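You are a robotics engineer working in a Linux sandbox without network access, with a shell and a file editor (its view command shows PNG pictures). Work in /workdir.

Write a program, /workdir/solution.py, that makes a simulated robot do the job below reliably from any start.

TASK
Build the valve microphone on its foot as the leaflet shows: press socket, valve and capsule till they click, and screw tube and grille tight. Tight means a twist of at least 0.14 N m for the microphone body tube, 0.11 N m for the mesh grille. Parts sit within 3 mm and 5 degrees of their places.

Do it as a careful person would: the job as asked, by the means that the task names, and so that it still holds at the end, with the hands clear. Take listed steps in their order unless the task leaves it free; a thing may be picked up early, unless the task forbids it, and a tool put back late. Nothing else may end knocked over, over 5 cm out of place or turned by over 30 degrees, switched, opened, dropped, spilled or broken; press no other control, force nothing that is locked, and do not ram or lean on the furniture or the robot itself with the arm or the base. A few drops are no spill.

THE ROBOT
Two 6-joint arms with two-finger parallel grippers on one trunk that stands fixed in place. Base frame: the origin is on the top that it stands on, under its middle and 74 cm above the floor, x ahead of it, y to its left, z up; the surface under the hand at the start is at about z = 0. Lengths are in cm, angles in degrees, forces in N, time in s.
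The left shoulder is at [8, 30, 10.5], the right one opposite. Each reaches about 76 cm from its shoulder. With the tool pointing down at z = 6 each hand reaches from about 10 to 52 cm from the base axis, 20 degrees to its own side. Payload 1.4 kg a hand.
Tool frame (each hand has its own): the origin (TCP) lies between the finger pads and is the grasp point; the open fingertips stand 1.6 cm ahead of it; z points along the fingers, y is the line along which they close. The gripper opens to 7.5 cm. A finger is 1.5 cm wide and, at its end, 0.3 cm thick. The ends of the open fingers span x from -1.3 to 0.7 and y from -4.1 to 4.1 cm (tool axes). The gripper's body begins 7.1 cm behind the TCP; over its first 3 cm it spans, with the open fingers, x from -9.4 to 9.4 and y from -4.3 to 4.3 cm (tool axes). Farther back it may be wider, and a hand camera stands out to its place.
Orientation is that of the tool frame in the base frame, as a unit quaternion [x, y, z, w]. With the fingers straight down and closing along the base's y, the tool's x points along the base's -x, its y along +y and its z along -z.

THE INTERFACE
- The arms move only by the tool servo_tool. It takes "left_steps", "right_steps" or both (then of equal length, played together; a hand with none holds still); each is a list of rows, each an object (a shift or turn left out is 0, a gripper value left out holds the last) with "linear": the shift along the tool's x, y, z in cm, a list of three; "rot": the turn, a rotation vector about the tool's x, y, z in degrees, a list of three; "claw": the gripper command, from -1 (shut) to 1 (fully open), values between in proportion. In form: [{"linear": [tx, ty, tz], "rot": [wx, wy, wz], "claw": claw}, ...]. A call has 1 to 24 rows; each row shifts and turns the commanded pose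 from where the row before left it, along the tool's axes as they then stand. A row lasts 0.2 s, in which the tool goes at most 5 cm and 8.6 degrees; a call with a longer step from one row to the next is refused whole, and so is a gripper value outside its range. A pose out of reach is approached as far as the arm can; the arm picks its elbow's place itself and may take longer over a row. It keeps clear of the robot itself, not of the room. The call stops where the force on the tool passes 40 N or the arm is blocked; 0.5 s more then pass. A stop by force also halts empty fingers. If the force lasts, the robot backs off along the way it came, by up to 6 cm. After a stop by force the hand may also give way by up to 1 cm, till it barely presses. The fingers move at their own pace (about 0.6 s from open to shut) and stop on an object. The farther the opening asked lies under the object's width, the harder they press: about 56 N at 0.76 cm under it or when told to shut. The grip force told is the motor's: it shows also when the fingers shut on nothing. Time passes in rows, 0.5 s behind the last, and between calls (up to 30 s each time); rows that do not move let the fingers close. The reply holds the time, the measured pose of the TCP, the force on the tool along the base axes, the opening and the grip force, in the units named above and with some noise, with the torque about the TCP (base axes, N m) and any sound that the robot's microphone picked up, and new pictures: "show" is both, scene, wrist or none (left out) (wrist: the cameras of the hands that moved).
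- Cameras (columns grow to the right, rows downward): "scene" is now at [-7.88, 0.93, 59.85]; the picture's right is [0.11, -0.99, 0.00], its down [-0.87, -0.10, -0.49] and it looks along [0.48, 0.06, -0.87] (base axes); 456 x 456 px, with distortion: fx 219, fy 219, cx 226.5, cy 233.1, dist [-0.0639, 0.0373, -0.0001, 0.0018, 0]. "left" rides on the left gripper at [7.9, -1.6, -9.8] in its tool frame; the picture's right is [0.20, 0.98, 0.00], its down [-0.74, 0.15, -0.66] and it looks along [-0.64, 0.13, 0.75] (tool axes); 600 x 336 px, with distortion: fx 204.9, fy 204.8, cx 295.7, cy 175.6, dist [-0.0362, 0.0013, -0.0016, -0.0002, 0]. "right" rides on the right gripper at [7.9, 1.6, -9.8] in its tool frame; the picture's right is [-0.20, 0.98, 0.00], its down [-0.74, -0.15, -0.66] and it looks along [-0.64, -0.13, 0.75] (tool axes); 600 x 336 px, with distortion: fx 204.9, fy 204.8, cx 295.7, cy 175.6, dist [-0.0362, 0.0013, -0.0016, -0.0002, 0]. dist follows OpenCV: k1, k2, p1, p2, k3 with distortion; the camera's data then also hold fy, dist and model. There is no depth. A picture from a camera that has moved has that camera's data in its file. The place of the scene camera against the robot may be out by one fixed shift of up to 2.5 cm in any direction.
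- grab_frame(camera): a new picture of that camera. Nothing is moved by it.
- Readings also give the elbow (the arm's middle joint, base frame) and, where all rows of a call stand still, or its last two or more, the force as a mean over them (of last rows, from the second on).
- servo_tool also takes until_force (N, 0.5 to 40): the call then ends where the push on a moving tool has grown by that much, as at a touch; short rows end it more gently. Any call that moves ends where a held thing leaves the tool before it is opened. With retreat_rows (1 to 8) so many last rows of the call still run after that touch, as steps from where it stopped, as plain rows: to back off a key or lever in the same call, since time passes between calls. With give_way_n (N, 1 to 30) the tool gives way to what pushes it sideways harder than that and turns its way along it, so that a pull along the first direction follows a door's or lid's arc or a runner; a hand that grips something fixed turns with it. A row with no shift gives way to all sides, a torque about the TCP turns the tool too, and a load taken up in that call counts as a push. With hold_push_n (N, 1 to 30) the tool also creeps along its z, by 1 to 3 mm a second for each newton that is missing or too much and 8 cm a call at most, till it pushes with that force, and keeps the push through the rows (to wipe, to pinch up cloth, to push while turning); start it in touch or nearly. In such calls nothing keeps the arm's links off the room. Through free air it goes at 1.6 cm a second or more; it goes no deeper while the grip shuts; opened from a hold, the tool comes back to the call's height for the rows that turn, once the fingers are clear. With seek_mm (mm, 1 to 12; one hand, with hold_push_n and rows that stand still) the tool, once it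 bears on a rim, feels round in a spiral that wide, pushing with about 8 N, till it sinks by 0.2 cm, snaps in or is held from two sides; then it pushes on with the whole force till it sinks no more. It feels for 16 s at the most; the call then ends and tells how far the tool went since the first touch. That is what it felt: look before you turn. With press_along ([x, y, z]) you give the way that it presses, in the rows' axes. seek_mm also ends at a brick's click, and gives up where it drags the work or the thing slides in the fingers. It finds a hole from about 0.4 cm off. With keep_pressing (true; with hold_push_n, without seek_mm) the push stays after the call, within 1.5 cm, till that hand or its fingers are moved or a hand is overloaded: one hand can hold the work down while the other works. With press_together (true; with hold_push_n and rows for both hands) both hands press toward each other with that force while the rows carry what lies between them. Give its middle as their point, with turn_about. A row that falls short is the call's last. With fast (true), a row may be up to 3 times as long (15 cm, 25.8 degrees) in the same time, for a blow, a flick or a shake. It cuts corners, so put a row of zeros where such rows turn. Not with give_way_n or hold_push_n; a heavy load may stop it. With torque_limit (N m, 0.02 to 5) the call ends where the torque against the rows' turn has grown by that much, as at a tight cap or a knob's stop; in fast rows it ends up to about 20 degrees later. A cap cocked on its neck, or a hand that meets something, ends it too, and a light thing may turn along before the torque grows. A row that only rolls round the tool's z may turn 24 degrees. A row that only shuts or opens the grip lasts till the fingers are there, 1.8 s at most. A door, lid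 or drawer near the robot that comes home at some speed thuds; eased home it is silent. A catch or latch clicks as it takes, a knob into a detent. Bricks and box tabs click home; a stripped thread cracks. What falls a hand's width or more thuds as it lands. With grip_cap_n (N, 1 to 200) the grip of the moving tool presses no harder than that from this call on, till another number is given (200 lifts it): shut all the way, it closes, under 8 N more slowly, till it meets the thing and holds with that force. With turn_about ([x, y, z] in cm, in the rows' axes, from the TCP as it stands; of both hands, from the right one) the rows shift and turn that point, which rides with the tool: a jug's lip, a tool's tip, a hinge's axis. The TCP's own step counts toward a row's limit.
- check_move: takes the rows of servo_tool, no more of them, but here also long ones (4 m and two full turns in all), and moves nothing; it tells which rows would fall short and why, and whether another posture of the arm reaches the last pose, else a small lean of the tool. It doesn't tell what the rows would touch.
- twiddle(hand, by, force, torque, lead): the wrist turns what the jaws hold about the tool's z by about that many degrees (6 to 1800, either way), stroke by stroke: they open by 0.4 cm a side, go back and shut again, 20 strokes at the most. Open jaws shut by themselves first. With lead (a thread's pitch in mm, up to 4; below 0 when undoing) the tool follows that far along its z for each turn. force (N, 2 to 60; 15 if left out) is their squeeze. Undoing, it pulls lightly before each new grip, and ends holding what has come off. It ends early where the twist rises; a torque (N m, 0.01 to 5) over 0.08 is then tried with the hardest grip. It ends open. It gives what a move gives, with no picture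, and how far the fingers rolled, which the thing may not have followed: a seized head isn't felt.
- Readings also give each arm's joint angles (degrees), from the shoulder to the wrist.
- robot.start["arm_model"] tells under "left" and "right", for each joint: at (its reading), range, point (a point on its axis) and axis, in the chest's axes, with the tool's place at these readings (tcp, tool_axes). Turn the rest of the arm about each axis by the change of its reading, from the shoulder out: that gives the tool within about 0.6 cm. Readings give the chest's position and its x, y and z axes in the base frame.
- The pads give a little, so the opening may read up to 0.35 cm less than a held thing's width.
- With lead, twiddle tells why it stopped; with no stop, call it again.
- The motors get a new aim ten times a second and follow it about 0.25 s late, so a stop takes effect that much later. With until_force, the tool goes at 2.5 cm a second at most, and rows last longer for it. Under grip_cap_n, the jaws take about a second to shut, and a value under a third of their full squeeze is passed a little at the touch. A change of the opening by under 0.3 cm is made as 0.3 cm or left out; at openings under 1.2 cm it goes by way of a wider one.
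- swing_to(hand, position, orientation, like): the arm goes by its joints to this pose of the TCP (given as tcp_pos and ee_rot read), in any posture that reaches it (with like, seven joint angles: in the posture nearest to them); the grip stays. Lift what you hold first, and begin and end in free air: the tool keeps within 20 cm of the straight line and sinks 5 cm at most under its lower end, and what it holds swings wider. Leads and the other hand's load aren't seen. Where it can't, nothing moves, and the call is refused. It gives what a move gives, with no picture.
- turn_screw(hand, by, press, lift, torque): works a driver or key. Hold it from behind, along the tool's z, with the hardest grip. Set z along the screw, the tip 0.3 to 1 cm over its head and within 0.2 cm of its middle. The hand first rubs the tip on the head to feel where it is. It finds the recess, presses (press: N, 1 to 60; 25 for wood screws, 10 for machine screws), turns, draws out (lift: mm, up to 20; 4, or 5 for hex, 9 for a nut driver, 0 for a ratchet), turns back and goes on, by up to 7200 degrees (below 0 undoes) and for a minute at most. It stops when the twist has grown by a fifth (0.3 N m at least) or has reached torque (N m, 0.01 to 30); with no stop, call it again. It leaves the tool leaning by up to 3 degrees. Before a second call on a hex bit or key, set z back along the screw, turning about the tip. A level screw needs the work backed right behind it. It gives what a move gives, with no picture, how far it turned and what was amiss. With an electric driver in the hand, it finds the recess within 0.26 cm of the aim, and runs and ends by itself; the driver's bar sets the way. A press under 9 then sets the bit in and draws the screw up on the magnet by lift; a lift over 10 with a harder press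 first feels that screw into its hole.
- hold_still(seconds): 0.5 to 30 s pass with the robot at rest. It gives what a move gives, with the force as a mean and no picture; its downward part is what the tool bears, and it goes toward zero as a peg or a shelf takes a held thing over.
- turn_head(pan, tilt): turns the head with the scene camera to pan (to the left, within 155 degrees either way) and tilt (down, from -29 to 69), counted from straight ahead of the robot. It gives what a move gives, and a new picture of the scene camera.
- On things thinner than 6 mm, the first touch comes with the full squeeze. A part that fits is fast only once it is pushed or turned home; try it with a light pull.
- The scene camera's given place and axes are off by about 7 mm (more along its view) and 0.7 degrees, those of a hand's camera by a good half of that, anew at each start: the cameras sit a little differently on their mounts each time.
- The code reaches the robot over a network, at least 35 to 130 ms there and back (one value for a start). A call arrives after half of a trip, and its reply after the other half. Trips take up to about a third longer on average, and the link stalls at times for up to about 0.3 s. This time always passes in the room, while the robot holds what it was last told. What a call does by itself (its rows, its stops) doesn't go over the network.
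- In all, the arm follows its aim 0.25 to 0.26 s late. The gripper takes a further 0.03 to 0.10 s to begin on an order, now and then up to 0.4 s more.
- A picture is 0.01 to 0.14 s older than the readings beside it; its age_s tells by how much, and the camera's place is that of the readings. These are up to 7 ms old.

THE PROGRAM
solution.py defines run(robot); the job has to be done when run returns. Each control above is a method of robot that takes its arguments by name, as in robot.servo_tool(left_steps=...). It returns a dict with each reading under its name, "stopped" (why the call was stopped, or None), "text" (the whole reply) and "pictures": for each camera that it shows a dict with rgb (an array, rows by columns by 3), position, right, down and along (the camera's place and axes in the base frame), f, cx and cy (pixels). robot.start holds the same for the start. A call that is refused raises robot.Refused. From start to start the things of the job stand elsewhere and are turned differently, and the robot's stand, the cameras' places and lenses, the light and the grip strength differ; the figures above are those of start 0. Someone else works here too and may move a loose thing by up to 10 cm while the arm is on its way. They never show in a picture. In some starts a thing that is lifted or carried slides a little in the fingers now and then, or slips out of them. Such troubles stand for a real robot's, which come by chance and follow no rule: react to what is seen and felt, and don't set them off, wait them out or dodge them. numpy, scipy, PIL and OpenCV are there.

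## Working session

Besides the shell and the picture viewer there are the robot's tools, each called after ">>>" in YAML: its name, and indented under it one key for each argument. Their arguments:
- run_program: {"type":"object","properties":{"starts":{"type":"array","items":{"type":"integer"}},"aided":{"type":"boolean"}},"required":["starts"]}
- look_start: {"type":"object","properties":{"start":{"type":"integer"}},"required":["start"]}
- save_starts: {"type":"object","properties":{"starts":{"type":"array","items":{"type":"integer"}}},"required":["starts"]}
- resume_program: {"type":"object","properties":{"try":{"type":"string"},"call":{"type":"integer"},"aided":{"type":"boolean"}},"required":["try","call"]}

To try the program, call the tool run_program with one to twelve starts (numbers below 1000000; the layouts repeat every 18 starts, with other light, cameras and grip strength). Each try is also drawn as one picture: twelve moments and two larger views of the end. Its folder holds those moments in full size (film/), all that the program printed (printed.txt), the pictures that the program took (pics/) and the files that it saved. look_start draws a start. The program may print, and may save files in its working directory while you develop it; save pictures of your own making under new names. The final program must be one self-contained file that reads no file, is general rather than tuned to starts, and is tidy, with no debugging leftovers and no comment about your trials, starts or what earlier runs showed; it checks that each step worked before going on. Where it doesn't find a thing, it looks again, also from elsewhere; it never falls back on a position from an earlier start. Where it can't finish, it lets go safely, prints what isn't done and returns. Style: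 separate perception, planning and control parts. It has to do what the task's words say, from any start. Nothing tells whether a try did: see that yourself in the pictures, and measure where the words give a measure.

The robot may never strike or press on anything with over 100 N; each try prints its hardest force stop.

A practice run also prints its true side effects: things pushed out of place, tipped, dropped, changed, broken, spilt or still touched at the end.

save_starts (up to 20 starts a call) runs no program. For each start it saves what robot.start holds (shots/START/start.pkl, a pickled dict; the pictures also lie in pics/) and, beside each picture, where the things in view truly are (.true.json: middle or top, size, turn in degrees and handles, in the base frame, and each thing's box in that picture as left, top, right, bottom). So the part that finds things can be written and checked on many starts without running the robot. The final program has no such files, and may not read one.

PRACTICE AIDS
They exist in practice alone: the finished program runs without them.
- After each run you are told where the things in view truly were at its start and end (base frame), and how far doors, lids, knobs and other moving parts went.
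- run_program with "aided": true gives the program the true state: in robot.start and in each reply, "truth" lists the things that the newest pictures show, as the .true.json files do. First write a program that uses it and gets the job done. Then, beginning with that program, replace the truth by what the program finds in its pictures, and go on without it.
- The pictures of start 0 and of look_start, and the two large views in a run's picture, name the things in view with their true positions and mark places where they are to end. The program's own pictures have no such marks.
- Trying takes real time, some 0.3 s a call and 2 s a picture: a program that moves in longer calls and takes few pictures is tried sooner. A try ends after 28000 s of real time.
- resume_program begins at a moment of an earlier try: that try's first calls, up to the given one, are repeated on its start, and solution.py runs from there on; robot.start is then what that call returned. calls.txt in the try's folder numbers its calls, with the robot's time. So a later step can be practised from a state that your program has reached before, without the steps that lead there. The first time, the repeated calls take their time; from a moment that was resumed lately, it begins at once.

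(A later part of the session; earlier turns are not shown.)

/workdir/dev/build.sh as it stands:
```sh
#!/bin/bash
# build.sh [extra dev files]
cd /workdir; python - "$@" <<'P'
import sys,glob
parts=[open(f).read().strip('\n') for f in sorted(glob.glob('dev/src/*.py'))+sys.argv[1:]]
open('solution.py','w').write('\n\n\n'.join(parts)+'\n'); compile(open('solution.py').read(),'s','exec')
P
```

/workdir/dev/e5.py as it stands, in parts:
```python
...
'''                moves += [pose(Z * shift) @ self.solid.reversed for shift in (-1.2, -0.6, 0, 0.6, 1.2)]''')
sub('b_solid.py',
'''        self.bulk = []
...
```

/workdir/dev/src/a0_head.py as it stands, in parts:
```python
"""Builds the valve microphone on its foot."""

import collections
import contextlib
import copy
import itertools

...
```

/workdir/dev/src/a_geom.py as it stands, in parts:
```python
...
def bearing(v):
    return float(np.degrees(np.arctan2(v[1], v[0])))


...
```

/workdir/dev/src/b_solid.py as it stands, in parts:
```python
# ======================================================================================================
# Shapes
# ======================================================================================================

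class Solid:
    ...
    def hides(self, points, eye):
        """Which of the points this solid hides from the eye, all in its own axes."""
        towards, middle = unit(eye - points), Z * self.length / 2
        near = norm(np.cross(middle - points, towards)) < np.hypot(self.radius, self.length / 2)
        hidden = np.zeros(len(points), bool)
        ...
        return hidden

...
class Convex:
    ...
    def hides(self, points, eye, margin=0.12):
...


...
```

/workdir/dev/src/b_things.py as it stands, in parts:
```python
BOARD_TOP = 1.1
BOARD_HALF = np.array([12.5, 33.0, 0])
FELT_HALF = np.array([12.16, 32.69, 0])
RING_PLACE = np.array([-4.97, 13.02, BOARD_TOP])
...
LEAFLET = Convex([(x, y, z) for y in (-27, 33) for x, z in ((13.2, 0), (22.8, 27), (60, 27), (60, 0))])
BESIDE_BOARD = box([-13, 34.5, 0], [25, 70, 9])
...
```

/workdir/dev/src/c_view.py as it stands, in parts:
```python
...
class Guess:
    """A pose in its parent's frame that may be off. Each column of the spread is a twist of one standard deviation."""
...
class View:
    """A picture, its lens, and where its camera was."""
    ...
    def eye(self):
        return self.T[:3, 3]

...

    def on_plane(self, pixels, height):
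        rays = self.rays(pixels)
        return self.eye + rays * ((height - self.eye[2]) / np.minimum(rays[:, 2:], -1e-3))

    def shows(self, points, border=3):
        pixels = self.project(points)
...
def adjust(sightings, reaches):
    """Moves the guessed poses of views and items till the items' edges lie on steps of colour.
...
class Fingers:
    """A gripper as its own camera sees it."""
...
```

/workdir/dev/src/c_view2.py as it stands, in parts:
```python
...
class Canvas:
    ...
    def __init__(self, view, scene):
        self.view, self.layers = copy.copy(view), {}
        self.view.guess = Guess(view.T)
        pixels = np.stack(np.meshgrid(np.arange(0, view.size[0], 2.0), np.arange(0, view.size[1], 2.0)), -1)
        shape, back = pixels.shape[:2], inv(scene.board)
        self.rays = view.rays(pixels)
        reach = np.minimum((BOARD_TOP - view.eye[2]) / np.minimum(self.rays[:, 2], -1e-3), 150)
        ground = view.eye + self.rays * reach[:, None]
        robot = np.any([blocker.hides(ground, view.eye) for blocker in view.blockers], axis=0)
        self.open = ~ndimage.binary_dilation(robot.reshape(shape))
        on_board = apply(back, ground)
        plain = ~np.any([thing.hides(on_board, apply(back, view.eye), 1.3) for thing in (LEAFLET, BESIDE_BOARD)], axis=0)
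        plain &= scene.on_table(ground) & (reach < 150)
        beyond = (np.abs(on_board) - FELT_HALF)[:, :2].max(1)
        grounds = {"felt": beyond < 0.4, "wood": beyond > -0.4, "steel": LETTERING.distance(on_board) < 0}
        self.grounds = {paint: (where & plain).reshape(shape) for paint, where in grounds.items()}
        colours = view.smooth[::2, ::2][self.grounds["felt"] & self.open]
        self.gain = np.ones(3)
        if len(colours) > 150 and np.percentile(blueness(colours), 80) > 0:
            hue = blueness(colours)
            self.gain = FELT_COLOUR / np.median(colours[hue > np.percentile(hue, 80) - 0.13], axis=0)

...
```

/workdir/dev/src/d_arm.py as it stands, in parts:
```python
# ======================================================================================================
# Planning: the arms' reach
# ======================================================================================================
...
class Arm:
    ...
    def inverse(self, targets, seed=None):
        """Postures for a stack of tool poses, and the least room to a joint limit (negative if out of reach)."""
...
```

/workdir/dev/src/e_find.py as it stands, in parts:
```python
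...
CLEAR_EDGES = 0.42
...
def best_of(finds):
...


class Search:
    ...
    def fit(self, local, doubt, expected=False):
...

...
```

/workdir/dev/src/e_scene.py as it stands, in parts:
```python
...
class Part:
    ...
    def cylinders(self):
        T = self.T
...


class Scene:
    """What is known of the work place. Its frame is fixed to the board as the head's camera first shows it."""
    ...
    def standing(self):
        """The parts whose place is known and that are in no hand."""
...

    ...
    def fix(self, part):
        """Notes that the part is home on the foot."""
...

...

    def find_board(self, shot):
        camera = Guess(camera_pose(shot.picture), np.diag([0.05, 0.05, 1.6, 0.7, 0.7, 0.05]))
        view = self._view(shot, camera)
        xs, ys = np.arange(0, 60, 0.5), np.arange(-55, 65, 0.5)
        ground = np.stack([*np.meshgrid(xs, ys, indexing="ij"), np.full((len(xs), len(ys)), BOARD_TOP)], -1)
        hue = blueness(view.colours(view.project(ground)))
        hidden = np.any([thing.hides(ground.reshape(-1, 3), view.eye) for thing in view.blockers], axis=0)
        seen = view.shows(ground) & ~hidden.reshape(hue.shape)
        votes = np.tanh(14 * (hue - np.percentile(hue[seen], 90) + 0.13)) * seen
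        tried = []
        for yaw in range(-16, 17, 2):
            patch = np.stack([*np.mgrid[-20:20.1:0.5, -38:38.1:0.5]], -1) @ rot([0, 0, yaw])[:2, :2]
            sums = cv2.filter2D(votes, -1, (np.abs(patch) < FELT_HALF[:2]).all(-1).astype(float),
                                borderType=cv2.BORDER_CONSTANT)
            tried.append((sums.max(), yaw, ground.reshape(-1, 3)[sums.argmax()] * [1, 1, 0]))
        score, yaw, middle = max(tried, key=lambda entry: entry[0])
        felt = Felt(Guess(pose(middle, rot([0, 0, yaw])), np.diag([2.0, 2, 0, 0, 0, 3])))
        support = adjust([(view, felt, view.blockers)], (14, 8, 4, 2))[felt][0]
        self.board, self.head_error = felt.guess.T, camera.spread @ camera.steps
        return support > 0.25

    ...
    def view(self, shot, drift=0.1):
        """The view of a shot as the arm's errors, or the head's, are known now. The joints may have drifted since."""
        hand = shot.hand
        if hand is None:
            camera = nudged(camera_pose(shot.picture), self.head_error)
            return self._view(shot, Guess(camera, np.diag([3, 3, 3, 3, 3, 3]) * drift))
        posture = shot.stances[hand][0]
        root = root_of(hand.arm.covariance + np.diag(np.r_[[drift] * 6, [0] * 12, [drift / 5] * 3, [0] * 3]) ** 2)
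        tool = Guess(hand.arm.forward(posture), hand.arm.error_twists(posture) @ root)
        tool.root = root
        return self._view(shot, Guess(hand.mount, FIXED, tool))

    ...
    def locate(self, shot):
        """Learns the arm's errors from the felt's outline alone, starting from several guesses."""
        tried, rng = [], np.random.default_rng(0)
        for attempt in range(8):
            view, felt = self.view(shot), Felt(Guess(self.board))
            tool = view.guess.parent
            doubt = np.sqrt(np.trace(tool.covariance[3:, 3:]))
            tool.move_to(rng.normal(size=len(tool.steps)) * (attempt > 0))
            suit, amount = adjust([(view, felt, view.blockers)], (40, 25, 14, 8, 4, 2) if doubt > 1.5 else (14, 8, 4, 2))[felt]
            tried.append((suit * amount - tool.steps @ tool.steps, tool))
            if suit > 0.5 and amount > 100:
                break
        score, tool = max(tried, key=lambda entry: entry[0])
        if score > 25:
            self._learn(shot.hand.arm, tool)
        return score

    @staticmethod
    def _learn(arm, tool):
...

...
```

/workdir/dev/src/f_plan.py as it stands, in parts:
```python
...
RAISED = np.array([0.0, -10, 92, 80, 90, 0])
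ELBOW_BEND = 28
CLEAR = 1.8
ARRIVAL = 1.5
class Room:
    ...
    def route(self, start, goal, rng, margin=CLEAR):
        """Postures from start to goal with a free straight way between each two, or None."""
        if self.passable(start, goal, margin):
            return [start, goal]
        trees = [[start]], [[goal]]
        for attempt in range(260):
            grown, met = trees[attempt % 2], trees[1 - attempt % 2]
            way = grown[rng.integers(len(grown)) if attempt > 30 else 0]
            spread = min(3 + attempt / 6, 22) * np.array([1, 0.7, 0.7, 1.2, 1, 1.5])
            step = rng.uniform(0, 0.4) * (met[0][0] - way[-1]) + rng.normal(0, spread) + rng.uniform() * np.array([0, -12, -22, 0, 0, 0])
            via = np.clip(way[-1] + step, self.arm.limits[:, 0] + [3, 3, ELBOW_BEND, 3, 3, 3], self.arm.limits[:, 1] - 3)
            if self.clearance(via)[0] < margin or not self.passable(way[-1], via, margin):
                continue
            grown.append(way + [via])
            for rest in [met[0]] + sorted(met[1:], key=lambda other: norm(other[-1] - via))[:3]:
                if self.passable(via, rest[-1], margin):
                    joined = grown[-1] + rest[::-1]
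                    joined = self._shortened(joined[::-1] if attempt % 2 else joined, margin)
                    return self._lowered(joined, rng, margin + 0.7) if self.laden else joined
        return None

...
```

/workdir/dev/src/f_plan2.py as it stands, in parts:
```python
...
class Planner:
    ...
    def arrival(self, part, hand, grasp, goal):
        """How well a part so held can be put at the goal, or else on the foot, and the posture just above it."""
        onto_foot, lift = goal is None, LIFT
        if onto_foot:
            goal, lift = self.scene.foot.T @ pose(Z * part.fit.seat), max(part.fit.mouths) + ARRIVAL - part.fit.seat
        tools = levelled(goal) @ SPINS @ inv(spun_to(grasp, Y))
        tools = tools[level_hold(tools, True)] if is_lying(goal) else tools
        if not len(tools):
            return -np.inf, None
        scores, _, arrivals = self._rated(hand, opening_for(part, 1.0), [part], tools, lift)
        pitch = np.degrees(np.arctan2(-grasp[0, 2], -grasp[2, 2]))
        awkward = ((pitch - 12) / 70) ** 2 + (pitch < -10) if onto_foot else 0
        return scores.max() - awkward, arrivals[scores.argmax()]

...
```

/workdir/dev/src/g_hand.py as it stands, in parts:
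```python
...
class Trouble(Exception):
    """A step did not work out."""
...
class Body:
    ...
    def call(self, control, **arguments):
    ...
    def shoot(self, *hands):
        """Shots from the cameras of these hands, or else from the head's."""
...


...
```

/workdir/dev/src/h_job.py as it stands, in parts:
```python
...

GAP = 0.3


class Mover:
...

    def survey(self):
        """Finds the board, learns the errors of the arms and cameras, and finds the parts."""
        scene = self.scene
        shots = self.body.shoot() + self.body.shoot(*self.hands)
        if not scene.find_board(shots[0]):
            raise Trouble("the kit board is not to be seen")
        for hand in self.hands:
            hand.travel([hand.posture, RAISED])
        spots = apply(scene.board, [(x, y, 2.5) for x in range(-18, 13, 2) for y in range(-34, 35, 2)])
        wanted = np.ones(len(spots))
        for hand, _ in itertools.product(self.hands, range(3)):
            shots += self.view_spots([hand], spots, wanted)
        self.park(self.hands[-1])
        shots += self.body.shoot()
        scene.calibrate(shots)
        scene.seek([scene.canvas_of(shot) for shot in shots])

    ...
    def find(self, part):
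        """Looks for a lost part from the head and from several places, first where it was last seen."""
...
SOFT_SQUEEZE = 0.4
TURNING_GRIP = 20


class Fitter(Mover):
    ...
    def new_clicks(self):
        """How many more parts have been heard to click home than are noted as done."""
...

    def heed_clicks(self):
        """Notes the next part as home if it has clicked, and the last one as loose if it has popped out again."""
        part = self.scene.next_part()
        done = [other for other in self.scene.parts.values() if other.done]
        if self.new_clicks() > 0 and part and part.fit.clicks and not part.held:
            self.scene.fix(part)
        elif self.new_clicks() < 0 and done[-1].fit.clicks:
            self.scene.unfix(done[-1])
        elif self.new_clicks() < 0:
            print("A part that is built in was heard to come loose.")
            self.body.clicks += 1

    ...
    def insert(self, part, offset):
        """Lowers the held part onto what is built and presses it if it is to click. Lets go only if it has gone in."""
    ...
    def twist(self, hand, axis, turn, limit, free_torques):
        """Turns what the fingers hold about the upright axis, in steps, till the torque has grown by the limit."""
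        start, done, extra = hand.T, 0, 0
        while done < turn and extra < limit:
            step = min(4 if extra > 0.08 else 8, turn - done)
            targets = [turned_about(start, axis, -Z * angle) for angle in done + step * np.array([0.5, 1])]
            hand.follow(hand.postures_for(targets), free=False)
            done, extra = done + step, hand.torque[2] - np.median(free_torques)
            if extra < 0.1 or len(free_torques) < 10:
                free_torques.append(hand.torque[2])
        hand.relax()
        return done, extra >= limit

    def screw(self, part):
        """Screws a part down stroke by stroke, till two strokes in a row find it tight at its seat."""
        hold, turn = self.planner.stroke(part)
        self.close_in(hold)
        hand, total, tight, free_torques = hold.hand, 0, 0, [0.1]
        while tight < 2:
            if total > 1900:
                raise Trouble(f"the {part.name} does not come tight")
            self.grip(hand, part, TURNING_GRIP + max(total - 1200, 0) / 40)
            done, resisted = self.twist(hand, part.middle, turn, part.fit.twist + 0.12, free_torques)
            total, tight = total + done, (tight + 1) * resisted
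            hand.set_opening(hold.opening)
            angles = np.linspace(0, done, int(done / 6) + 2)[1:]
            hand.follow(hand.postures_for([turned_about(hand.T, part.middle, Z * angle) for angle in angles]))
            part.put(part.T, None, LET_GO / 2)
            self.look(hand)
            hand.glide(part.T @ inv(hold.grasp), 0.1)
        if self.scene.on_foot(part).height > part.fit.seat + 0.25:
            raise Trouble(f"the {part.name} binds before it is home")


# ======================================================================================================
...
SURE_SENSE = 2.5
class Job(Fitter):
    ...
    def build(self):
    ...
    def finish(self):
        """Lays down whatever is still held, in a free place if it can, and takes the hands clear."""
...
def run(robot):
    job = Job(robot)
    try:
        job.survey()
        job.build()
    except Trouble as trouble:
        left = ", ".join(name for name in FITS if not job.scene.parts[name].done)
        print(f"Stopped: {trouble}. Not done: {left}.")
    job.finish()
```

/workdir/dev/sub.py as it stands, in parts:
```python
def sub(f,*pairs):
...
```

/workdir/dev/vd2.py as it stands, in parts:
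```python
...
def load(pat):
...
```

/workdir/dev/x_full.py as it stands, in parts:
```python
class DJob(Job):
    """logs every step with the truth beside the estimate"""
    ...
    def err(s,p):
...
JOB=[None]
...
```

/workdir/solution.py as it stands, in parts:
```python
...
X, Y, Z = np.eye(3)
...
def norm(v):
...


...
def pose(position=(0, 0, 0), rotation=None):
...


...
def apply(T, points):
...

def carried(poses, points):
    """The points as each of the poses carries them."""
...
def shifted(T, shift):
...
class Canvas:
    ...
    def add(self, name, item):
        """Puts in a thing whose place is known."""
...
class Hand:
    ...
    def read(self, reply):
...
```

```bash
cd /workdir/dev/src; tail -c +29001 h_job.py; cat ../zdev.py ../x_full.py
```

```text
import pickle, time, traceback
class Logged:
    def __init__(s,robot): s.r=robot; s.start=robot.start; s.Refused=robot.Refused; s.log=[('start',{},robot.start)]
    def __getattr__(s,n):
        def f(**k):
            o=getattr(s.r,n)(**k); s.log.append((n,k,{a:b for a,b in o.items() if a!='pictures'})); return o
        return f
def run(robot):
    np.set_printoptions(precision=2,suppress=True,linewidth=200)
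    r=Logged(robot)
    try: dev_main(r)
    except Exception as e:
        open('trace.txt','w').write(traceback.format_exc()); print('EXC',repr(e),[(f.name,f.lineno) for f in traceback.extract_tb(e.__traceback__)[-3:]])
    finally: pickle.dump(r.log,open('log.pkl','wb'))
import io, json, os
class _P(pickle.Pickler):
    def persistent_id(s,o):
        if isinstance(o,Logged): return ('robot',)
        if isinstance(o,type) and globals().get(o.__name__) is o: return ('g',o.__name__)
        if isinstance(o,Solid):
            for k,v in SOLIDS.items():
                if v is o: return ('solid',k)
        if isinstance(o,Convex):
            for k,v in globals().items():
                if v is o: return ('g',k)
def checkpoint(r,tag,state):
    n=len(r.log)-1+getattr(r,'__dict__').get('base',0)
    c,state.scene.canvases=state.scene.canvases,[]; _P(open(f'ck_{n}.pkl','wb')).dump(state); state.scene.canvases=c; open('ck.txt','a').write(f'{tag} {n}\n')
def restore(r,path):
    class U(pickle.Unpickler):
        def persistent_load(s,p): return r if p[0]=='robot' else SOLIDS[p[1]] if p[0]=='solid' else globals()[p[1]]
    r.base=int(path.split('ck_')[1][:-4]); return U(open(path,'rb')).load()
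def extra_text(reply):
    return ' / '.join(l for l in reply['text'].split('\n') if not l.startswith(('left','right','time','chest','head')))
def draw(canvases,name,centre,r,index):
    os.makedirs('d',exist_ok=True); cv2.imwrite(f'd/{index:03d}.jpg',np.hstack([draw1(c,name,centre,r) for c in canvases]))
def draw1(canvas,name,centre,r,n=400):
    view=canvas.view; items=[i for i,_ in canvas.layers.values()]; u=view.project(centre); rr=r*view.focal[0]/max(view.depth(centre),3); k=n/2/rr; M=np.array([[k,0,n/2-k*u[0]],[0,k,n/2-k*u[1]]])
    im=cv2.warpAffine((255*(view.rgb[...,::-1]/255.)**.75).astype(np.uint8),M,(n,n),flags=cv2.INTER_CUBIC)
    for it in items:
        s=search_edges(view,it,view.blockers+items,1)
        if s:
            for w in s.pixels@M[:,:2].T+M[:,2]:
                if w.min()>=0 and w.max()<n-1: im[int(round(w[1])),int(round(w[0]))]=(0,255,0)
    im=im[::-1,::-1].copy() if view.size[0]==600 else im
    cv2.putText(im,name,(2,12),0,.45,(0,255,255),1); return im
TRUE_NAMES={'microphone foot':'foot','output transformer':'transformer','valve socket':'socket','glass valve':'valve','microphone body tube':'tube','microphone capsule':'capsule','mesh grille':'grille','foam pop shield':'foam'}
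def true_board(truth):
    b=[t for t in truth if 'board' in t['name']][0]
    return pose(np.array(b['centre'])*[1,1,0],rot([0,0,b['yaw']+90]))
RESUME=None
class DJob(Job):
    """logs every step with the truth beside the estimate"""
    tb=None; pics=0
    def say(s,*a):
        open('steps.txt','a').write('%4d %6.1f '%(len(s.body.robot.log)-1+s.body.robot.__dict__.get('base',0),s.body.reply['time'])+' '.join(str(x) for x in a)+'\n')
    def true(s,name):
        for l in s.body.robot.log[::-1]:
            for t in l[2].get('truth',[]):
                if TRUE_NAMES.get(t['name'])==name: return t
    def err(s,p):
        t=s.true(p.name)
        if s.tb is None:
            b=[t for l in s.body.robot.log for t in l[2].get('truth',[]) if 'board' in t['name']]
            if b: s.tb=true_board(b)
        if t is None or not p.known: return ''
        return 'err %s tilt %.0f/%s'%(p.middle-apply(s.scene.board@inv(s.tb),t['centre']),angle_between(p.T[:3,2],Z),t['tilt'])
    def advance(s,p,tr):
        checkpoint(s.body.robot,p.name,s); t=time.process_time()
        try: Job.advance(s,p,tr)
        except Trouble as e: s.say('TROUBLE',p.name,e); raise
def _wrap(name,after=None):
    f=getattr(Job,name)
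    def g(s,*a,**k):
        t=time.process_time(); p=next((x if isinstance(x,Part) else x.part for x in a if isinstance(x,(Part,Hold))),None); h=next((x for x in a if isinstance(x,Hold)),None)
        s.say('>',name,p.name if p else '',*([h.hand.name,'score %.1f'%h.score,'pitch %.0f'%np.degrees(np.arctan2(-h.grasp[0,2],-h.grasp[2,2])),'open',h.opening] if h and name=='close_in' else []))
        o=f(s,*a,**k); s.say('<',name,o if o is not None else '',*([s.err(p),'on foot',np.array(s.scene.on_foot(p)) if s.scene.foot.known and p.known else ''] if p else []),'cpu %.0f'%(time.process_time()-t)); return o
    setattr(DJob,name,g)
for n in 'survey find inspect watch close_in take carry lay_down line_up insert let_go press_home screw'.split(): _wrap(n)
def _bear(s,p,off,d,F):
    o=Job.bear_down(s,p,off,d,F); s.say('  bear %.2f %.0fN'%(d,F),np.array(s.scene.on_foot(p)),extra_text(s.body.reply)); return o
DJob.bear_down=_bear
def _twist(s,h,*a):
    n=len(s.body.robot.log); o=Job.twist(s,h,*a); s.say('  twist',o,' '.join('%.0f'%(100*l[2][h.name+'_torque'][2]) for l in s.body.robot.log[n:]),'w',h.width); return o
DJob.twist=_twist
_slook,_scheck,_judge=Scene.look,Scene._check,Search.judge
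NOTE=[]
def _j(s,local,doubt,edges,expected=False):
    f=_judge(s,local,doubt,edges,expected)
    if doubt is None: NOTE.append('%s%s %.2f/%.2f'%(s.part.name[:3],'*' if s.part.held else '',f.colour,f.edges) if f.share>=.3 else '')
    return f
Search.judge=_j
def _look(sc,shots,closely=None):
    shot=shots[0]; NOTE.clear(); t=time.process_time(); was={p:p.middle for p in sc.parts.values() if p.known}; j=JOB[0]
    record(j,shots,closely); ch=_slook(sc,shots,closely); p=next((p for p in sc.parts.values() if p.held),None) or closely or next((sc.parts[n] for n in FITS if not sc.parts[n].done),sc.foot)
    j.say('  look',j.pics,''.join(x.hand.name[0] if x.hand else 's' for x in shots),'|'.join(n for n in NOTE if n).replace('0.','.'),p.name[:3],j.err(p),*['sense %.1f'%p.sense]*(p.name=='valve'),'%.0fs'%(time.process_time()-t),*['CHANGED %s %s %s'%(c.name,c.middle-was[c] if c.known else 'lost',j.err(c)) for c in ch])
    c=ch[0] if ch else p; draw(sc.canvases,'%d %s'%(j.pics,c.name),was[c] if c in was and not c.known else c.middle if c.known else sc.board[:3,3],max(5,c.solid.length*.8),j.pics); j.pics+=1
    return ch
Scene.look=_look
JOB=[None]
def record(j,shots,closely):
    os.makedirs('rec',exist_ok=True); c,j.scene.canvases,r=j.scene.canvases,[],j.body.reply; j.body.reply={k:v for k,v in r.items() if k!='pictures'}
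    s=[copy.copy(x) for x in shots]
    for x in s: x.picture=dict(x.picture,rgb=cv2.imencode('.png',x.picture['rgb'])[1])
    _P(open(f'rec/{j.pics:03d}.pkl','wb')).dump((j,s,closely,{n:j.true(n) for n in SOLIDS})); j.scene.canvases,j.body.reply=c,r
def dev_main(r):
    if RESUME: j=restore(r,RESUME); j.body.reply=r.start
    else: j=DJob(r)
    JOB[0]=j
    try:
        if not RESUME: j.survey(); j.say(*['\n      %s %s'%(p.name,j.err(p) if p.known else 'LOST') for p in j.scene.parts.values()])
        j.build()
    except Trouble as e: print('STOPPED',e)
    j.finish(); print('done',[n for n in FITS if j.scene.parts[n].done][-1:],'calls',len(r.log),'time',j.body.reply['time'],'cpu %.0f'%time.process_time())
```

```bash
cd /workdir; awk 'length>120{print FILENAME":"FNR": "$0}' dev/src/*.py; ls runs | tail -3; ls runs/039_start213 | head -30 | tr '\n' ' '; head -5 runs/039_start213/calls.txt; grep -n "snap\|heard" runs/039_start213/calls.txt | head; cat dev/sub.py
```

```text
dev/src/b_things.py:29:                   (2.35, 1.21, 1, "band"), (2.35, 1.69, 1, "satin"), (2.35, 9.54, 1, "brass"), (1.97, 9.54, 0.6, "brass"),
dev/src/c_view2.py:48:     """A view whose camera is settled, and what each of its pixels should show: felt, wood, a known thing or anything."""
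dev/src/c_view2.py:61:         plain = ~np.any([thing.hides(on_board, apply(back, view.eye), 1.3) for thing in (LEAFLET, BESIDE_BOARD)], axis=0)
dev/src/e_find.py:109:             return best_of([best] + [find._replace(score=find.score - 1) for find in propped if find.edges > CLEAR_EDGES])
dev/src/e_scene.py:143:         return [self.foot.T @ pose(Z * height) for height in sorted({part.fit.seat, part.fit.rest, min(part.fit.mouths)})]
dev/src/e_scene.py:202:             sightings = [(View(shot.picture, mount), Fingers(Guess(pose()), shot.stances[hand][1]), []) for shot in shots]
dev/src/e_scene.py:237:             suit, amount = adjust([(view, felt, view.blockers)], (40, 25, 14, 8, 4, 2) if doubt > 1.5 else (14, 8, 4, 2))[felt]
dev/src/f_plan.py:21:         self.cylinders = [cylinder for part in scene.standing() if part not in leave_out for cylinder in part.cylinders()]
dev/src/f_plan.py:74:             step = rng.uniform(0, 0.4) * (met[0][0] - way[-1]) + rng.normal(0, spread) + rng.uniform() * np.array([0, -12, -22, 0, 0, 0])
dev/src/f_plan.py:75:             via = np.clip(way[-1] + step, self.arm.limits[:, 0] + [3, 3, ELBOW_BEND, 3, 3, 3], self.arm.limits[:, 1] - 3)
dev/src/f_plan.py:173:     spots = np.vstack([apply(scene.foot.T, np.outer(heights, Z)) + side * part.solid.radius * ahead for side in (-1, 1)])
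dev/src/f_plan2.py:195:                 merits = np.where(norm(carried(places, Z[None] * part.solid.length / 2)[:, 0] - away_from.middle) > 13, merits, -np.inf)
dev/src/f_plan2.py:201:         """The next transfer toward getting the part onto the foot: straight there, by a stop, or of a part in its way."""
dev/src/g_hand.py:170:         """Lowers a point that rides with the tool by the shoulder alone, so that the other joints stay where they stick."""
dev/src/h_job.py:235:         postures, reach = hand.arm.inverse([shifted(hand.T, -Z * depth) for depth in np.arange(0, 40, 0.3)], hand.posture)
dev/src/h_job.py:257:         """Leads the held part so much lower along the foot's axis, leaning on it with the force. Tells how far it went."""
dev/src/h_job.py:404:         if part.name == "valve" and not load and part.sense < SURE_SENSE and tried["looks"] < 3 + 2 * tried["insertions"]:
dev/src/h_job.py:435:         """A socket that sinks to its seat with no click has met the wrong end of the transformer, which must be turned."""
039_start221
039_start222
039_start223
calls.txt ck.txt ck_1028.pkl ck_1059.pkl ck_1079.pkl ck_108.pkl ck_1102.pkl ck_1132.pkl ck_1153.pkl ck_1178.pkl ck_1418.pkl ck_142.pkl ck_1441.pkl ck_1468.pkl ck_1503.pkl ck_165.pkl ck_184.pkl ck_212.pkl ck_234.pkl ck_253.pkl ck_28.pkl ck_32.pkl ck_431.pkl ck_47.pkl ck_512.pkl ck_612.pkl ck_70.pkl ck_719.pkl ck_735.pkl ck_749.pkl 1 0.8 s servo_tool
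2 1.6 s servo_tool
3 4.7 s servo_tool
4 7.7 s servo_tool
5 11.1 s servo_tool
def sub(f,*pairs):
    f='/workdir/dev/'+('' if f[0] in 'xz' else 'src/')+f; s=open(f).read()
    for a,b in zip(pairs[::2],pairs[1::2]):
        assert a in s,(f,a); s=s.replace(a,b)
    open(f,'w').write(s)
```

```bash
cd /workdir; dev/build.sh; python - <<'P'
import ast,re,collections
src=open('solution.py').read(); t=ast.parse(src)
names=collections.Counter(re.findall(r'[A-Za-z_][A-Za-z_0-9]*',re.sub(r'"""[\s\S]*?"""|#.*','',src)))
defs=set()
for n in ast.walk(t):
    if isinstance(n,(ast.FunctionDef,ast.ClassDef)): defs.add(n.name)
    if isinstance(n,ast.Name) and isinstance(n.ctx,ast.Store): defs.add(n.id)
    if isinstance(n,ast.Attribute) and isinstance(n.ctx,ast.Store): defs.add(n.attr)
    if isinstance(n,ast.arg): defs.add(n.arg)
    if isinstance(n,ast.alias): defs.add(n.asname or n.name)
print('once:',[d for d in defs if names[d]<2])
# unused locals / args
for f in ast.walk(t):
    if isinstance(f,ast.FunctionDef):
        st={n.id for n in ast.walk(f) if isinstance(n,ast.Name) and isinstance(n.ctx,ast.Store)}|{a.arg for a in f.args.args}
        ld={n.id for n in ast.walk(f) if isinstance(n,ast.Name) and isinstance(n.ctx,ast.Load)}
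        u=st-ld-{'_','self'}
        if u: print(f.name,u)
# attributes stored but never loaded
sa={n.attr for n in ast.walk(t) if isinstance(n,ast.Attribute) and isinstance(n.ctx,ast.Store)}
la={n.attr for n in ast.walk(t) if isinstance(n,ast.Attribute) and isinstance(n.ctx,ast.Load)}
print('attrs',sa-la)
P
```

```text
once: ['on_plane']
best_sight {'row'}
edges {'view'}
find_board {'score'}
attrs set()
```

```bash
cd /workdir/dev; cat > j5.py <<'P'
import glob,pickle,re,sys,numpy as np
rows=[]
for run in sorted(glob.glob('/workdir/runs/03[89]_*')):
    log=pickle.load(open(run+'/log.pkl','rb')); L=open(run+'/steps.txt').read().split('\n'); hand=None; pitch=None
    for i,l in enumerate(L):
        m=re.search(r'> close_in (\w+) (\w+) score (\S+) pitch (\S+)',l)
        if m: hand,pitch=m[2],m[4]
        m=re.match(r'\s*(\d+)\s+\S+ > insert (\w+)',l)
        if m:
            n=int(m[1]); q=log[n][2][hand+'_joint angles']; j=i+1; looks=0
            while '< insert' not in L[j] and 'TROUBLE' not in L[j]: looks+=' look ' in L[j]; j+=1
            rows.append((q[5],q[4],m[2],pitch,looks,L[j].split('TROUBLE')[1][:40] if 'TROUBLE' in L[j] else '',run[-3:]))
rows.sort()
for lo,hi in ((0,50),(50,70),(70,110),(110,130),(130,140),(140,180)):
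    r=[x for x in rows if lo<=x[0]<hi]; print(lo,hi,len(r),'looks %.1f'%np.mean([x[4] for x in r] or [0]),'troubles',sum(bool(x[5]) for x in r))
for x in rows:
    if x[5] or x[0]>135 or x[0]<45: print(x)
P
python j5.py
```

```text
0 50 14 looks 5.8 troubles 0
50 70 13 looks 6.5 troubles 0
70 110 131 looks 5.3 troubles 7
110 130 7 looks 6.6 troubles 1
130 140 5 looks 4.4 troubles 1
140 180 12 looks 7.8 troubles 4
(24.6, 4.7, 'valve', '72', 5, '', '212')
(30.8, 44.0, 'valve', '64', 4, '', '209')
(33.8, 70.0, 'valve', '56', 4, '', '219')
(34.6, 71.3, 'valve', '56', 4, '', '211')
(35.1, 69.7, 'valve', '56', 4, '', '201')
(35.7, 71.1, 'valve', '56', 5, '', '200')
(35.9, 57.9, 'tube', '56', 9, '', '207')
(35.9, 72.7, 'tube', '56', 8, '', '200')
(36.7, 72.3, 'tube', '56', 11, '', '218')
(39.5, 30.6, 'valve', '56', 4, '', '214')
(40.1, 54.1, 'valve', '56', 5, '', '206')
(41.6, 35.6, 'valve', '56', 4, '', '215')
(85.0, 67.9, 'foam', '32', 5, ' foam the foam has not gone in', '214')
(88.1, 70.0, 'transformer', '0', 1, ' transformer the tube is not where it wa', '207')
(88.7, 75.2, 'valve', '24', 4, ' valve the valve has not gone in', '207')
(90.1, 68.9, 'valve', '24', 4, ' valve the valve has not gone in', '207')
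(90.2, 65.2, 'valve', '24', 4, ' valve the valve has not gone in', '207')
(90.7, 65.9, 'foam', '40', 5, ' foam the foam has not gone in', '206')
(106.0, 76.8, 'foam', '32', 6, ' foam the foam has not gone in', '219')
(126.4, 57.9, 'foam', '48', 5, ' foam the foam has not gone in', '202')
(131.7, 53.0, 'foam', '48', 1, ' foam the left arm was stopped in row 4 ', '202')
(140.2, 61.0, 'foam', '56', 8, '', '220')
(143.4, 11.5, 'tube', '72', 11, '', '213')
(144.3, 63.0, 'valve', '56', 4, '', '216')
(144.3, 65.9, 'valve', '56', 4, '', '218')
(144.4, 73.2, 'tube', '56', 8, '', '211')
(145.7, 40.9, 'tube', '64', 9, '', '210')
(147.1, 49.1, 'valve', '64', 5, '', '208')
(149.9, -7.2, 'tube', '80', 13, ' tube the tube cannot be lined up', '213')
(151.8, -21.8, 'tube', '80', 7, ' tube the tube cannot be lined up', '213')
(151.9, 28.1, 'tube', '72', 11, '', '204')
(152.4, -22.4, 'tube', '80', 7, ' tube the tube cannot be lined up', '213')
(153.2, -23.2, 'tube', '80', 7, ' tube the tube cannot be lined up', '213')
```

```bash
cd /workdir/dev; git mv 2>/dev/null; mv src/d_arm.py src/b_things3.py; cat > /tmp/tidy.py <<'P'
import sys; sys.path.insert(0,'/workdir/dev')
from sub import sub
BAR='# '+'='*102+'\n'
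sub('a0_head.py','"""Builds the valve microphone on its foot."""',
'''"""Builds the valve microphone on its foot.

Perception fits the known shapes of the board, the parts and the fingers to the pictures, and so also learns how far
the arms' readings are off. Planning chooses holds and free ways. Control moves the hands, aims each part by sight,
presses it till it clicks or screws it till it is tight, and checks each step before it goes on.
"""''')
sub('b_solid.py','# Shapes\n','# Models: shapes\n')
sub('b_things.py','BOARD_TOP = 1.1\n',BAR+'# Models: the kit and the gripper\n'+BAR+'\nBOARD_TOP = 1.1\n',
'''                  (2.35, 1.21, 1, "band"), (2.35, 1.69, 1, "satin"), (2.35, 9.54, 1, "brass"), (1.97, 9.54, 0.6, "brass"),
                  (1.97, 10.28, 0.8, "brass"), (1.37, 10.28, 1, "brass"), (1.37, 9.3, 0, None)),''',
'''                  (2.35, 1.21, 1, "band"), (2.35, 1.69, 1, "satin"), (2.35, 9.54, 1, "brass"),
                  (1.97, 9.54, 0.6, "brass"), (1.97, 10.28, 0.8, "brass"), (1.37, 10.28, 1, "brass"),
                  (1.37, 9.3, 0, None)),''')
sub('b_things3.py',"# Planning: the arms' reach","# Models: the arms")
sub('c_view.py','''    def on_plane(self, pixels, height):
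        rays = self.rays(pixels)
        return self.eye + rays * ((height - self.eye[2]) / np.minimum(rays[:, 2:], -1e-3))

''','')
sub('c_view2.py','"""A view whose camera is settled, and what each of its pixels should show: felt, wood, a known thing or anything."""',
'"""A view whose camera is settled, and what each pixel should show: felt, wood, a known thing or anything."""',
'''        on_board = apply(back, ground)
        plain = ~np.any([thing.hides(on_board, apply(back, view.eye), 1.3) for thing in (LEAFLET, BESIDE_BOARD)], axis=0)
''','''        on_board, eye = apply(back, ground), apply(back, view.eye)
        plain = ~np.any([thing.hides(on_board, eye, 1.3) for thing in (LEAFLET, BESIDE_BOARD)], axis=0)
''')
sub('e_find.py','''            return best_of([best] + [find._replace(score=find.score - 1) for find in propped if find.edges > CLEAR_EDGES])
''','''            clear = [find._replace(score=find.score - 1) for find in propped if find.edges > CLEAR_EDGES]
            return best_of([best] + clear)
''')
sub('e_scene.py','''        return [self.foot.T @ pose(Z * height) for height in sorted({part.fit.seat, part.fit.rest, min(part.fit.mouths)})]
''','''        heights = sorted({part.fit.seat, part.fit.rest, min(part.fit.mouths)})
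        return [self.foot.T @ pose(Z * height) for height in heights]
''','''            sightings = [(View(shot.picture, mount), Fingers(Guess(pose()), shot.stances[hand][1]), []) for shot in shots]
''','''            sightings = [(View(shot.picture, mount), Fingers(Guess(pose()), shot.stances[hand][1]), [])
                         for shot in shots]
''','''            suit, amount = adjust([(view, felt, view.blockers)], (40, 25, 14, 8, 4, 2) if doubt > 1.5 else (14, 8, 4, 2))[felt]
''','''            reaches = (40, 25, 14, 8, 4, 2) if doubt > 1.5 else (14, 8, 4, 2)
            suit, amount = adjust([(view, felt, view.blockers)], reaches)[felt]
''','        score, yaw, middle = max(','        _, yaw, middle = max(',
'''            self._learn(shot.hand.arm, tool)
        return score
''','''            self._learn(shot.hand.arm, tool)
''','''    def find_board(self, shot):
''','''    def find_board(self, shot):
        """Fits the board to the blue in a shot from the head, and tells whether its outline bears that out."""
''','np.diag([3, 3, 3, 3, 3, 3]) * drift','3 * drift * np.eye(6)')
sub('f_plan.py','''        self.cylinders = [cylinder for part in scene.standing() if part not in leave_out for cylinder in part.cylinders()]
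''','''        parts = [part for part in scene.standing() if part not in leave_out]
        self.cylinders = [cylinder for part in parts for cylinder in part.cylinders()]
''','''        trees = [[start]], [[goal]]
''','''        trees = [[start]], [[goal]]
        lowest, highest = self.arm.limits[:, 0] + [3, 3, ELBOW_BEND, 3, 3, 3], self.arm.limits[:, 1] - 3
''','''            step = rng.uniform(0, 0.4) * (met[0][0] - way[-1]) + rng.normal(0, spread) + rng.uniform() * np.array([0, -12, -22, 0, 0, 0])
            via = np.clip(way[-1] + step, self.arm.limits[:, 0] + [3, 3, ELBOW_BEND, 3, 3, 3], self.arm.limits[:, 1] - 3)
''','''            step = rng.uniform(0, 0.4) * (met[0][0] - way[-1]) + rng.normal(0, spread) + rng.uniform() * UPWARD
            via = np.clip(way[-1] + step, lowest, highest)
''','ELBOW_BEND = 28\n','UPWARD = np.array([0.0, -12, -22, 0, 0, 0])\nELBOW_BEND = 28\n',
'''    spots = np.vstack([apply(scene.foot.T, np.outer(heights, Z)) + side * part.solid.radius * ahead for side in (-1, 1)])
''','''    axis = apply(scene.foot.T, np.outer(heights, Z))
    spots = np.vstack([axis + side * part.solid.radius * ahead for side in (-1, 1)])
''')
sub('f_plan2.py','''                merits = np.where(norm(carried(places, Z[None] * part.solid.length / 2)[:, 0] - away_from.middle) > 13, merits, -np.inf)
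''','''                middles = carried(places, Z[None] * part.solid.length / 2)[:, 0]
                merits = np.where(norm(middles - away_from.middle) > 13, merits, -np.inf)
''','"""The next transfer toward getting the part onto the foot: straight there, by a stop, or of a part in its way."""',
'"""The next transfer to get the part onto the foot: straight there, by a stop, or of a part in its way."""',
'awkward = ((pitch - 12) / 70) ** 2 + (pitch < -10) if onto_foot else 0','awkward = ((pitch - 12) / 70) ** 2 + (not -10 <= pitch <= 76) if onto_foot else 0')
sub('g_hand.py','"""Lowers a point that rides with the tool by the shoulder alone, so that the other joints stay where they stick."""',
'"""Lowers a point that rides with the tool by the shoulder alone; the other joints stay where they stick."""')
sub('h_job.py','''        postures, reach = hand.arm.inverse([shifted(hand.T, -Z * depth) for depth in np.arange(0, 40, 0.3)], hand.posture)
''','''        tools = [shifted(hand.T, -Z * depth) for depth in np.arange(0, 40, 0.3)]
        postures, reach = hand.arm.inverse(tools, hand.posture)
''','"""Leads the held part so much lower along the foot\'s axis, leaning on it with the force. Tells how far it went."""',
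'"""Leads the held part so far down the foot\'s axis, leaning on it with the force. Tells how far it went."""',
'''        if part.name == "valve" and not load and part.sense < SURE_SENSE and tried["looks"] < 3 + 2 * tried["insertions"]:
''','''        way_round_unsure = part.name == "valve" and part.sense < SURE_SENSE
        if way_round_unsure and not load and tried["looks"] < 3 + 2 * tried["insertions"]:
''','"""A socket that sinks to its seat with no click has met the wrong end of the transformer, which must be turned."""',
'"""A socket that sinks to its seat with no click has met the transformer\'s wrong end, so that is turned."""',
'GAP = 0.3\n','GAP = 0.3\nHEAD_TURNS = ((0, 55), (18, 62), (-12, 62), (0, 68))\n',
'''    def survey(self):
        """Finds the board, learns the errors of the arms and cameras, and finds the parts."""
        scene = self.scene
        shots = self.body.shoot() + self.body.shoot(*self.hands)
        if not scene.find_board(shots[0]):
            raise Trouble("the kit board is not to be seen")
''','''    def find_board(self):
        """Looks for the board from the head, which is turned other ways if need be. Gives the shot that shows it."""
        for turn in (None, *HEAD_TURNS):
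            if turn:
                self.body.call("turn_head", pan=turn[0], tilt=turn[1])
            shots = self.body.shoot()
            if self.scene.find_board(shots[0]):
                return shots
        raise Trouble("the kit board is not to be seen")

    def survey(self):
        """Finds the board, learns the errors of the arms and cameras, and finds the parts."""
        scene = self.scene
        shots = self.find_board() + self.body.shoot(*self.hands)
''',
'''            self.scene.fix(part)
        elif self.new_clicks() < 0 and done[-1].fit.clicks:
''','''            print(f"The {part.name} has clicked home.")
            self.scene.fix(part)
        elif self.new_clicks() < 0 and done[-1].fit.clicks:
            print(f"The {done[-1].name} has come out again.")
''',
'''        """Turns what the fingers hold about the upright axis, in steps, till the torque has grown by the limit."""
''','''        """Turns what the fingers hold about the upright axis, in steps, till the torque has grown by the limit.

        Tells how far it has turned and how much the torque has grown.
        """
''','        return done, extra >= limit\n','        return done, extra\n',
'''        hand, total, tight, free_torques = hold.hand, 0, 0, [0.1]
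''','''        hand, total, tight, free_torques = hold.hand, 0, 0, [0.1]
        limit = part.fit.twist + TWIST_MARGIN
''','''            done, resisted = self.twist(hand, part.middle, turn, part.fit.twist + 0.12, free_torques)
            total, tight = total + done, (tight + 1) * resisted
''','''            done, torque = self.twist(hand, part.middle, turn, limit, free_torques)
            total, tight = total + done, (tight + 1) * (torque >= limit)
''','TURNING_GRIP = 20\n','TURNING_GRIP = 20\nTWIST_MARGIN = 0.12\n',
'''            raise Trouble(f"the {part.name} binds before it is home")
''','''            raise Trouble(f"the {part.name} binds before it is home")
        print(f"The {part.name} is tight: the torque has risen by {torque:.2f} N m after {total / 360:.1f} turns.")
''',
'''        job.build()
    except Trouble as trouble:
''','''        job.build()
        print("The microphone is built.")
    except (Trouble, ArithmeticError, LookupError, ValueError) as trouble:
''')
P
python /tmp/tidy.py; cd ..; dev/build.sh; awk 'length>120{print FNR": "$0}' solution.py; python -c "
import numpy as np; print(np.linalg.LinAlgError.__mro__)"; grep -n -B4 -A3 '^# Models: the kit\|^# How the parts go on\|^# Models: the arms' solution.py | head -60; wc solution.py
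```

```text
(<class 'numpy.linalg.LinAlgError'>, <class 'ValueError'>, <class 'Exception'>, <class 'BaseException'>, <class 'object'>)
290-    return Convex(np.array(list(itertools.product(*zip(low, high))), float))
291-
292-
293-# ======================================================================================================
294:# Models: the kit and the gripper
295-# ======================================================================================================
296-
297-BOARD_TOP = 1.1
--
349-                      + [(-8, 0, -11, 1.6), (1, 0, -12, 1.0), (3.5, 0, -12, 1.0), (6, 0, -11.8, 1.2)])
350-CAMERA_BALL = np.array([8.5, -1.6, -10.5, 2.2])
351-
352-
353:# How the parts go on, in the leaflet's order. Heights are those of a part's underside over the foot's.
354-#   mouths: where it meets what is built, and how closely it has to be aimed there
355-#   rest, seat: where its own weight takes it, and where it is home
356-#   hold: where on its axis it is held when it stands and when it lies
--
370-}
371-
372-
373-# ======================================================================================================
374:# Models: the arms
375-# ======================================================================================================
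376-
377-MIDDLE_POSTURE = np.array([0.0, 0, 105, 60, 90, 0])
  2630  16170 135591 solution.py
```

```bash
cd /workdir; cat > dev/x_head.py <<'P'
_fb=Scene.find_board; _n=[0]
def _f(s,shot):
    ok=_fb(s,shot); _n[0]+=1; print('board',ok,s.board[:3,3],bearing(s.board[:3,0])); return ok and _n[0]>=4
Scene.find_board=_f
def dev_main(r):
    j=DJob(r); JOB[0]=j; j.survey(); print(*['\n %s %s'%(p.name,j.err(p) if p.known else 'LOST') for p in j.scene.parts.values()]); j.finish()
P
dev/build.sh dev/zdev.py dev/x_full.py dev/x_head.py; cp -r dev/src dev/old/src_040
```

```text
(no output)
```

>>> run_program:
  starts: [224,225]
  aided: true

```text
start 224: the program ran to its end; ended at 71 s after 29 calls; force stops 0; side effects: none; picture: runs/040_start224/film.png
truly, at the start (base frame, cm): microphone foot middle [30.8, 12.9, 3.2], turned -90.0 degrees; output transformer middle [32.6, 23.5, 2.5], turned 1.0 degrees; foam pop shield middle [17.5, 0.5, 3.6], turned 62.0 degrees; valve socket middle [27.9, 33.9, 2.0], turned 92.0 degrees; glass valve middle [41.2, 15.8, 2.1], turned 114.0 degrees; microphone body tube middle [33.8, -5.1, 3.5], turned -167.0 degrees; microphone capsule middle [21.3, -11.3, 2.2], turned 171.0 degrees; mesh grille middle [34.0, -17.3, 3.5], turned -85.0 degrees; microphone leaflet middle [53.9, 12.9, 13.3], turned -90.0 degrees; microphone kit board middle [30.8, 12.9, 0.8], turned -90.0 degrees; yellow kids t-shirt middle [31.2, 57.7, 2.7], its own corners (two of the hem, then the upper outer ends) [[24.3, 59.2, 0.1], [37.8, 68.7, 0.7], [38.8, 55.0, 0.2], [31.0, 56.4, 0.1]], the middle of its top edge [37.4, 54.9, 0.6], 20% lying open; stickers stock case middle [73.5, -15.0, 4.0], turned 0.0 degrees
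truly, at the end (base frame, cm): microphone foot middle [30.8, 12.9, 3.2], turned -90.0 degrees; output transformer middle [32.6, 23.5, 2.5], turned 1.0 degrees; foam pop shield middle [17.5, 0.5, 3.6], turned 62.0 degrees; valve socket middle [27.9, 33.9, 2.0], turned 92.0 degrees; glass valve middle [41.2, 15.8, 2.1], turned 114.0 degrees; microphone body tube middle [33.8, -5.1, 3.5], turned -167.0 degrees; microphone capsule middle [21.3, -11.3, 2.2], turned 171.0 degrees; mesh grille middle [34.0, -17.3, 3.5], turned -85.0 degrees; yellow kids t-shirt middle [31.2, 57.7, 2.7], its own corners (two of the hem, then the upper outer ends) [[24.3, 59.2, 0.1], [37.8, 68.7, 0.7], [38.8, 55.0, 0.2], [31.0, 56.4, 0.1]], the middle of its top edge [37.4, 54.9, 0.6], 20% lying open; microphone kit board middle [30.8, 12.9, 0.8], turned -90.0 degrees; microphone leaflet middle [53.9, 12.9, 13.3], turned -90.0 degrees
board True [30.82 12.87  0.  ] -0.12268817019091505
board True [30.74 12.95  0.  ] -0.1736862057945396
board True [30.87 12.76  0.  ] -0.05574911586338731
board True [30.75 13.05  0.  ] -0.09752666160053432

 foot err [ 0.05 -0.   -0.01] tilt 0/0 
 transformer err [0.06 0.04 0.  ] tilt 0/0 
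 socket err [ 0.05  0.04 -0.02] tilt 0/0 
 valve err [-0.08 -0.02  0.  ] tilt 90/90 
 tube err [ 0.05 -0.01  0.04] tilt 90/90 
 capsule err [ 0.06 -0.    0.01] tilt 0/0 
 grille err [-0.02  0.03  0.11] tilt 1/0 
 foam err [0.05 0.02 0.05] tilt 21/22

start 225: the program ran to its end; ended at 100 s after 34 calls; force stops 0; side effects: none; picture: runs/040_start225/film.png
truly, at the start (base frame, cm): microphone foot middle [29.6, 10.0, 3.2], turned 68.0 degrees; output transformer middle [29.0, 25.4, 2.5], turned -82.0 degrees; foam pop shield middle [15.4, -15.3, 2.8], turned -39.0 degrees; valve socket middle [40.7, 27.4, 2.0], turned 83.0 degrees; glass valve middle [25.8, 20.9, 3.7], turned -90.0 degrees; microphone body tube middle [32.5, -4.6, 3.5], turned 100.0 degrees; microphone capsule middle [19.7, -5.6, 2.2], turned 28.0 degrees; mesh grille middle [35.9, -18.8, 3.5], turned 28.0 degrees; microphone leaflet middle [53.9, 7.9, 13.3], turned -90.0 degrees; microphone kit board middle [30.8, 7.9, 0.8], turned -90.0 degrees; yellow kids t-shirt middle [31.2, 52.7, 2.7], its own corners (two of the hem, then the upper outer ends) [[24.3, 54.2, 0.1], [37.8, 63.7, 0.7], [38.8, 50.0, 0.2], [31.0, 51.4, 0.1]], the middle of its top edge [37.4, 49.9, 0.6], 20% lying open; stickers stock case middle [73.5, -20.0, 4.0], turned 0.0 degrees
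truly, at the end (base frame, cm): microphone foot middle [29.6, 10.0, 3.2], turned 68.0 degrees; output transformer middle [29.0, 25.4, 2.5], turned -82.0 degrees; foam pop shield middle [15.4, -15.3, 2.8], turned -39.0 degrees; valve socket middle [40.7, 27.4, 2.0], turned 83.0 degrees; glass valve middle [25.8, 20.9, 3.7], turned -90.0 degrees; microphone body tube middle [32.5, -4.6, 3.5], turned 100.0 degrees; microphone capsule middle [19.7, -5.6, 2.2], turned 28.0 degrees; mesh grille middle [35.9, -18.8, 3.5], turned 28.0 degrees; yellow kids t-shirt middle [31.2, 52.7, 2.7], its own corners (two of the hem, then the upper outer ends) [[24.3, 54.2, 0.1], [37.8, 63.7, 0.7], [38.8, 50.0, 0.2], [31.0, 51.4, 0.1]], the middle of its top edge [37.4, 49.9, 0.6], 20% lying open; microphone kit board middle [30.8, 7.9, 0.8], turned -90.0 degrees
board True [31.78  8.64  0.  ] 0.3263720477457626
board True [31.61  8.35  0.  ] 0.38064305798671516
board True [31.92  8.69  0.  ] 0.3437111414958065
board True [31.56  8.33  0.  ] 0.3804224317572793

 foot err [ 0.03  0.01 -0.01] tilt 0/0 
 transformer err [0.04 0.02 0.01] tilt 0/0 
 socket err [ 0.01 -0.03  0.02] tilt 0/0 
 valve err [ 0.03 -0.01 -0.16] tilt 0/0 
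 tube err [-0.04 -0.01  0.  ] tilt 90/90 
 capsule err [ 0.01  0.03 -0.04] tilt 4/0 
 grille err [0.01 0.01 0.02] tilt 0/0 
 foam err [ 0.05 -0.   -0.11] tilt 1/0
```

```bash
cd /workdir; dev/build.sh; grep -c "pickle\|open(\|truth" solution.py; tail -16 solution.py; cp solution.py dev/old/final_041.py
```

```text
0
                    self.transfer(self.planner.stow(load))
                elif load:
                    self.set_down(load)
                self.park(hand)


def run(robot):
    job = Job(robot)
    try:
        job.survey()
        job.build()
        print("The microphone is built.")
    except (Trouble, ArithmeticError, LookupError, ValueError) as trouble:
        left = ", ".join(name for name in FITS if not job.scene.parts[name].done)
        print(f"Stopped: {trouble}. Not done: {left}.")
    job.finish()
```

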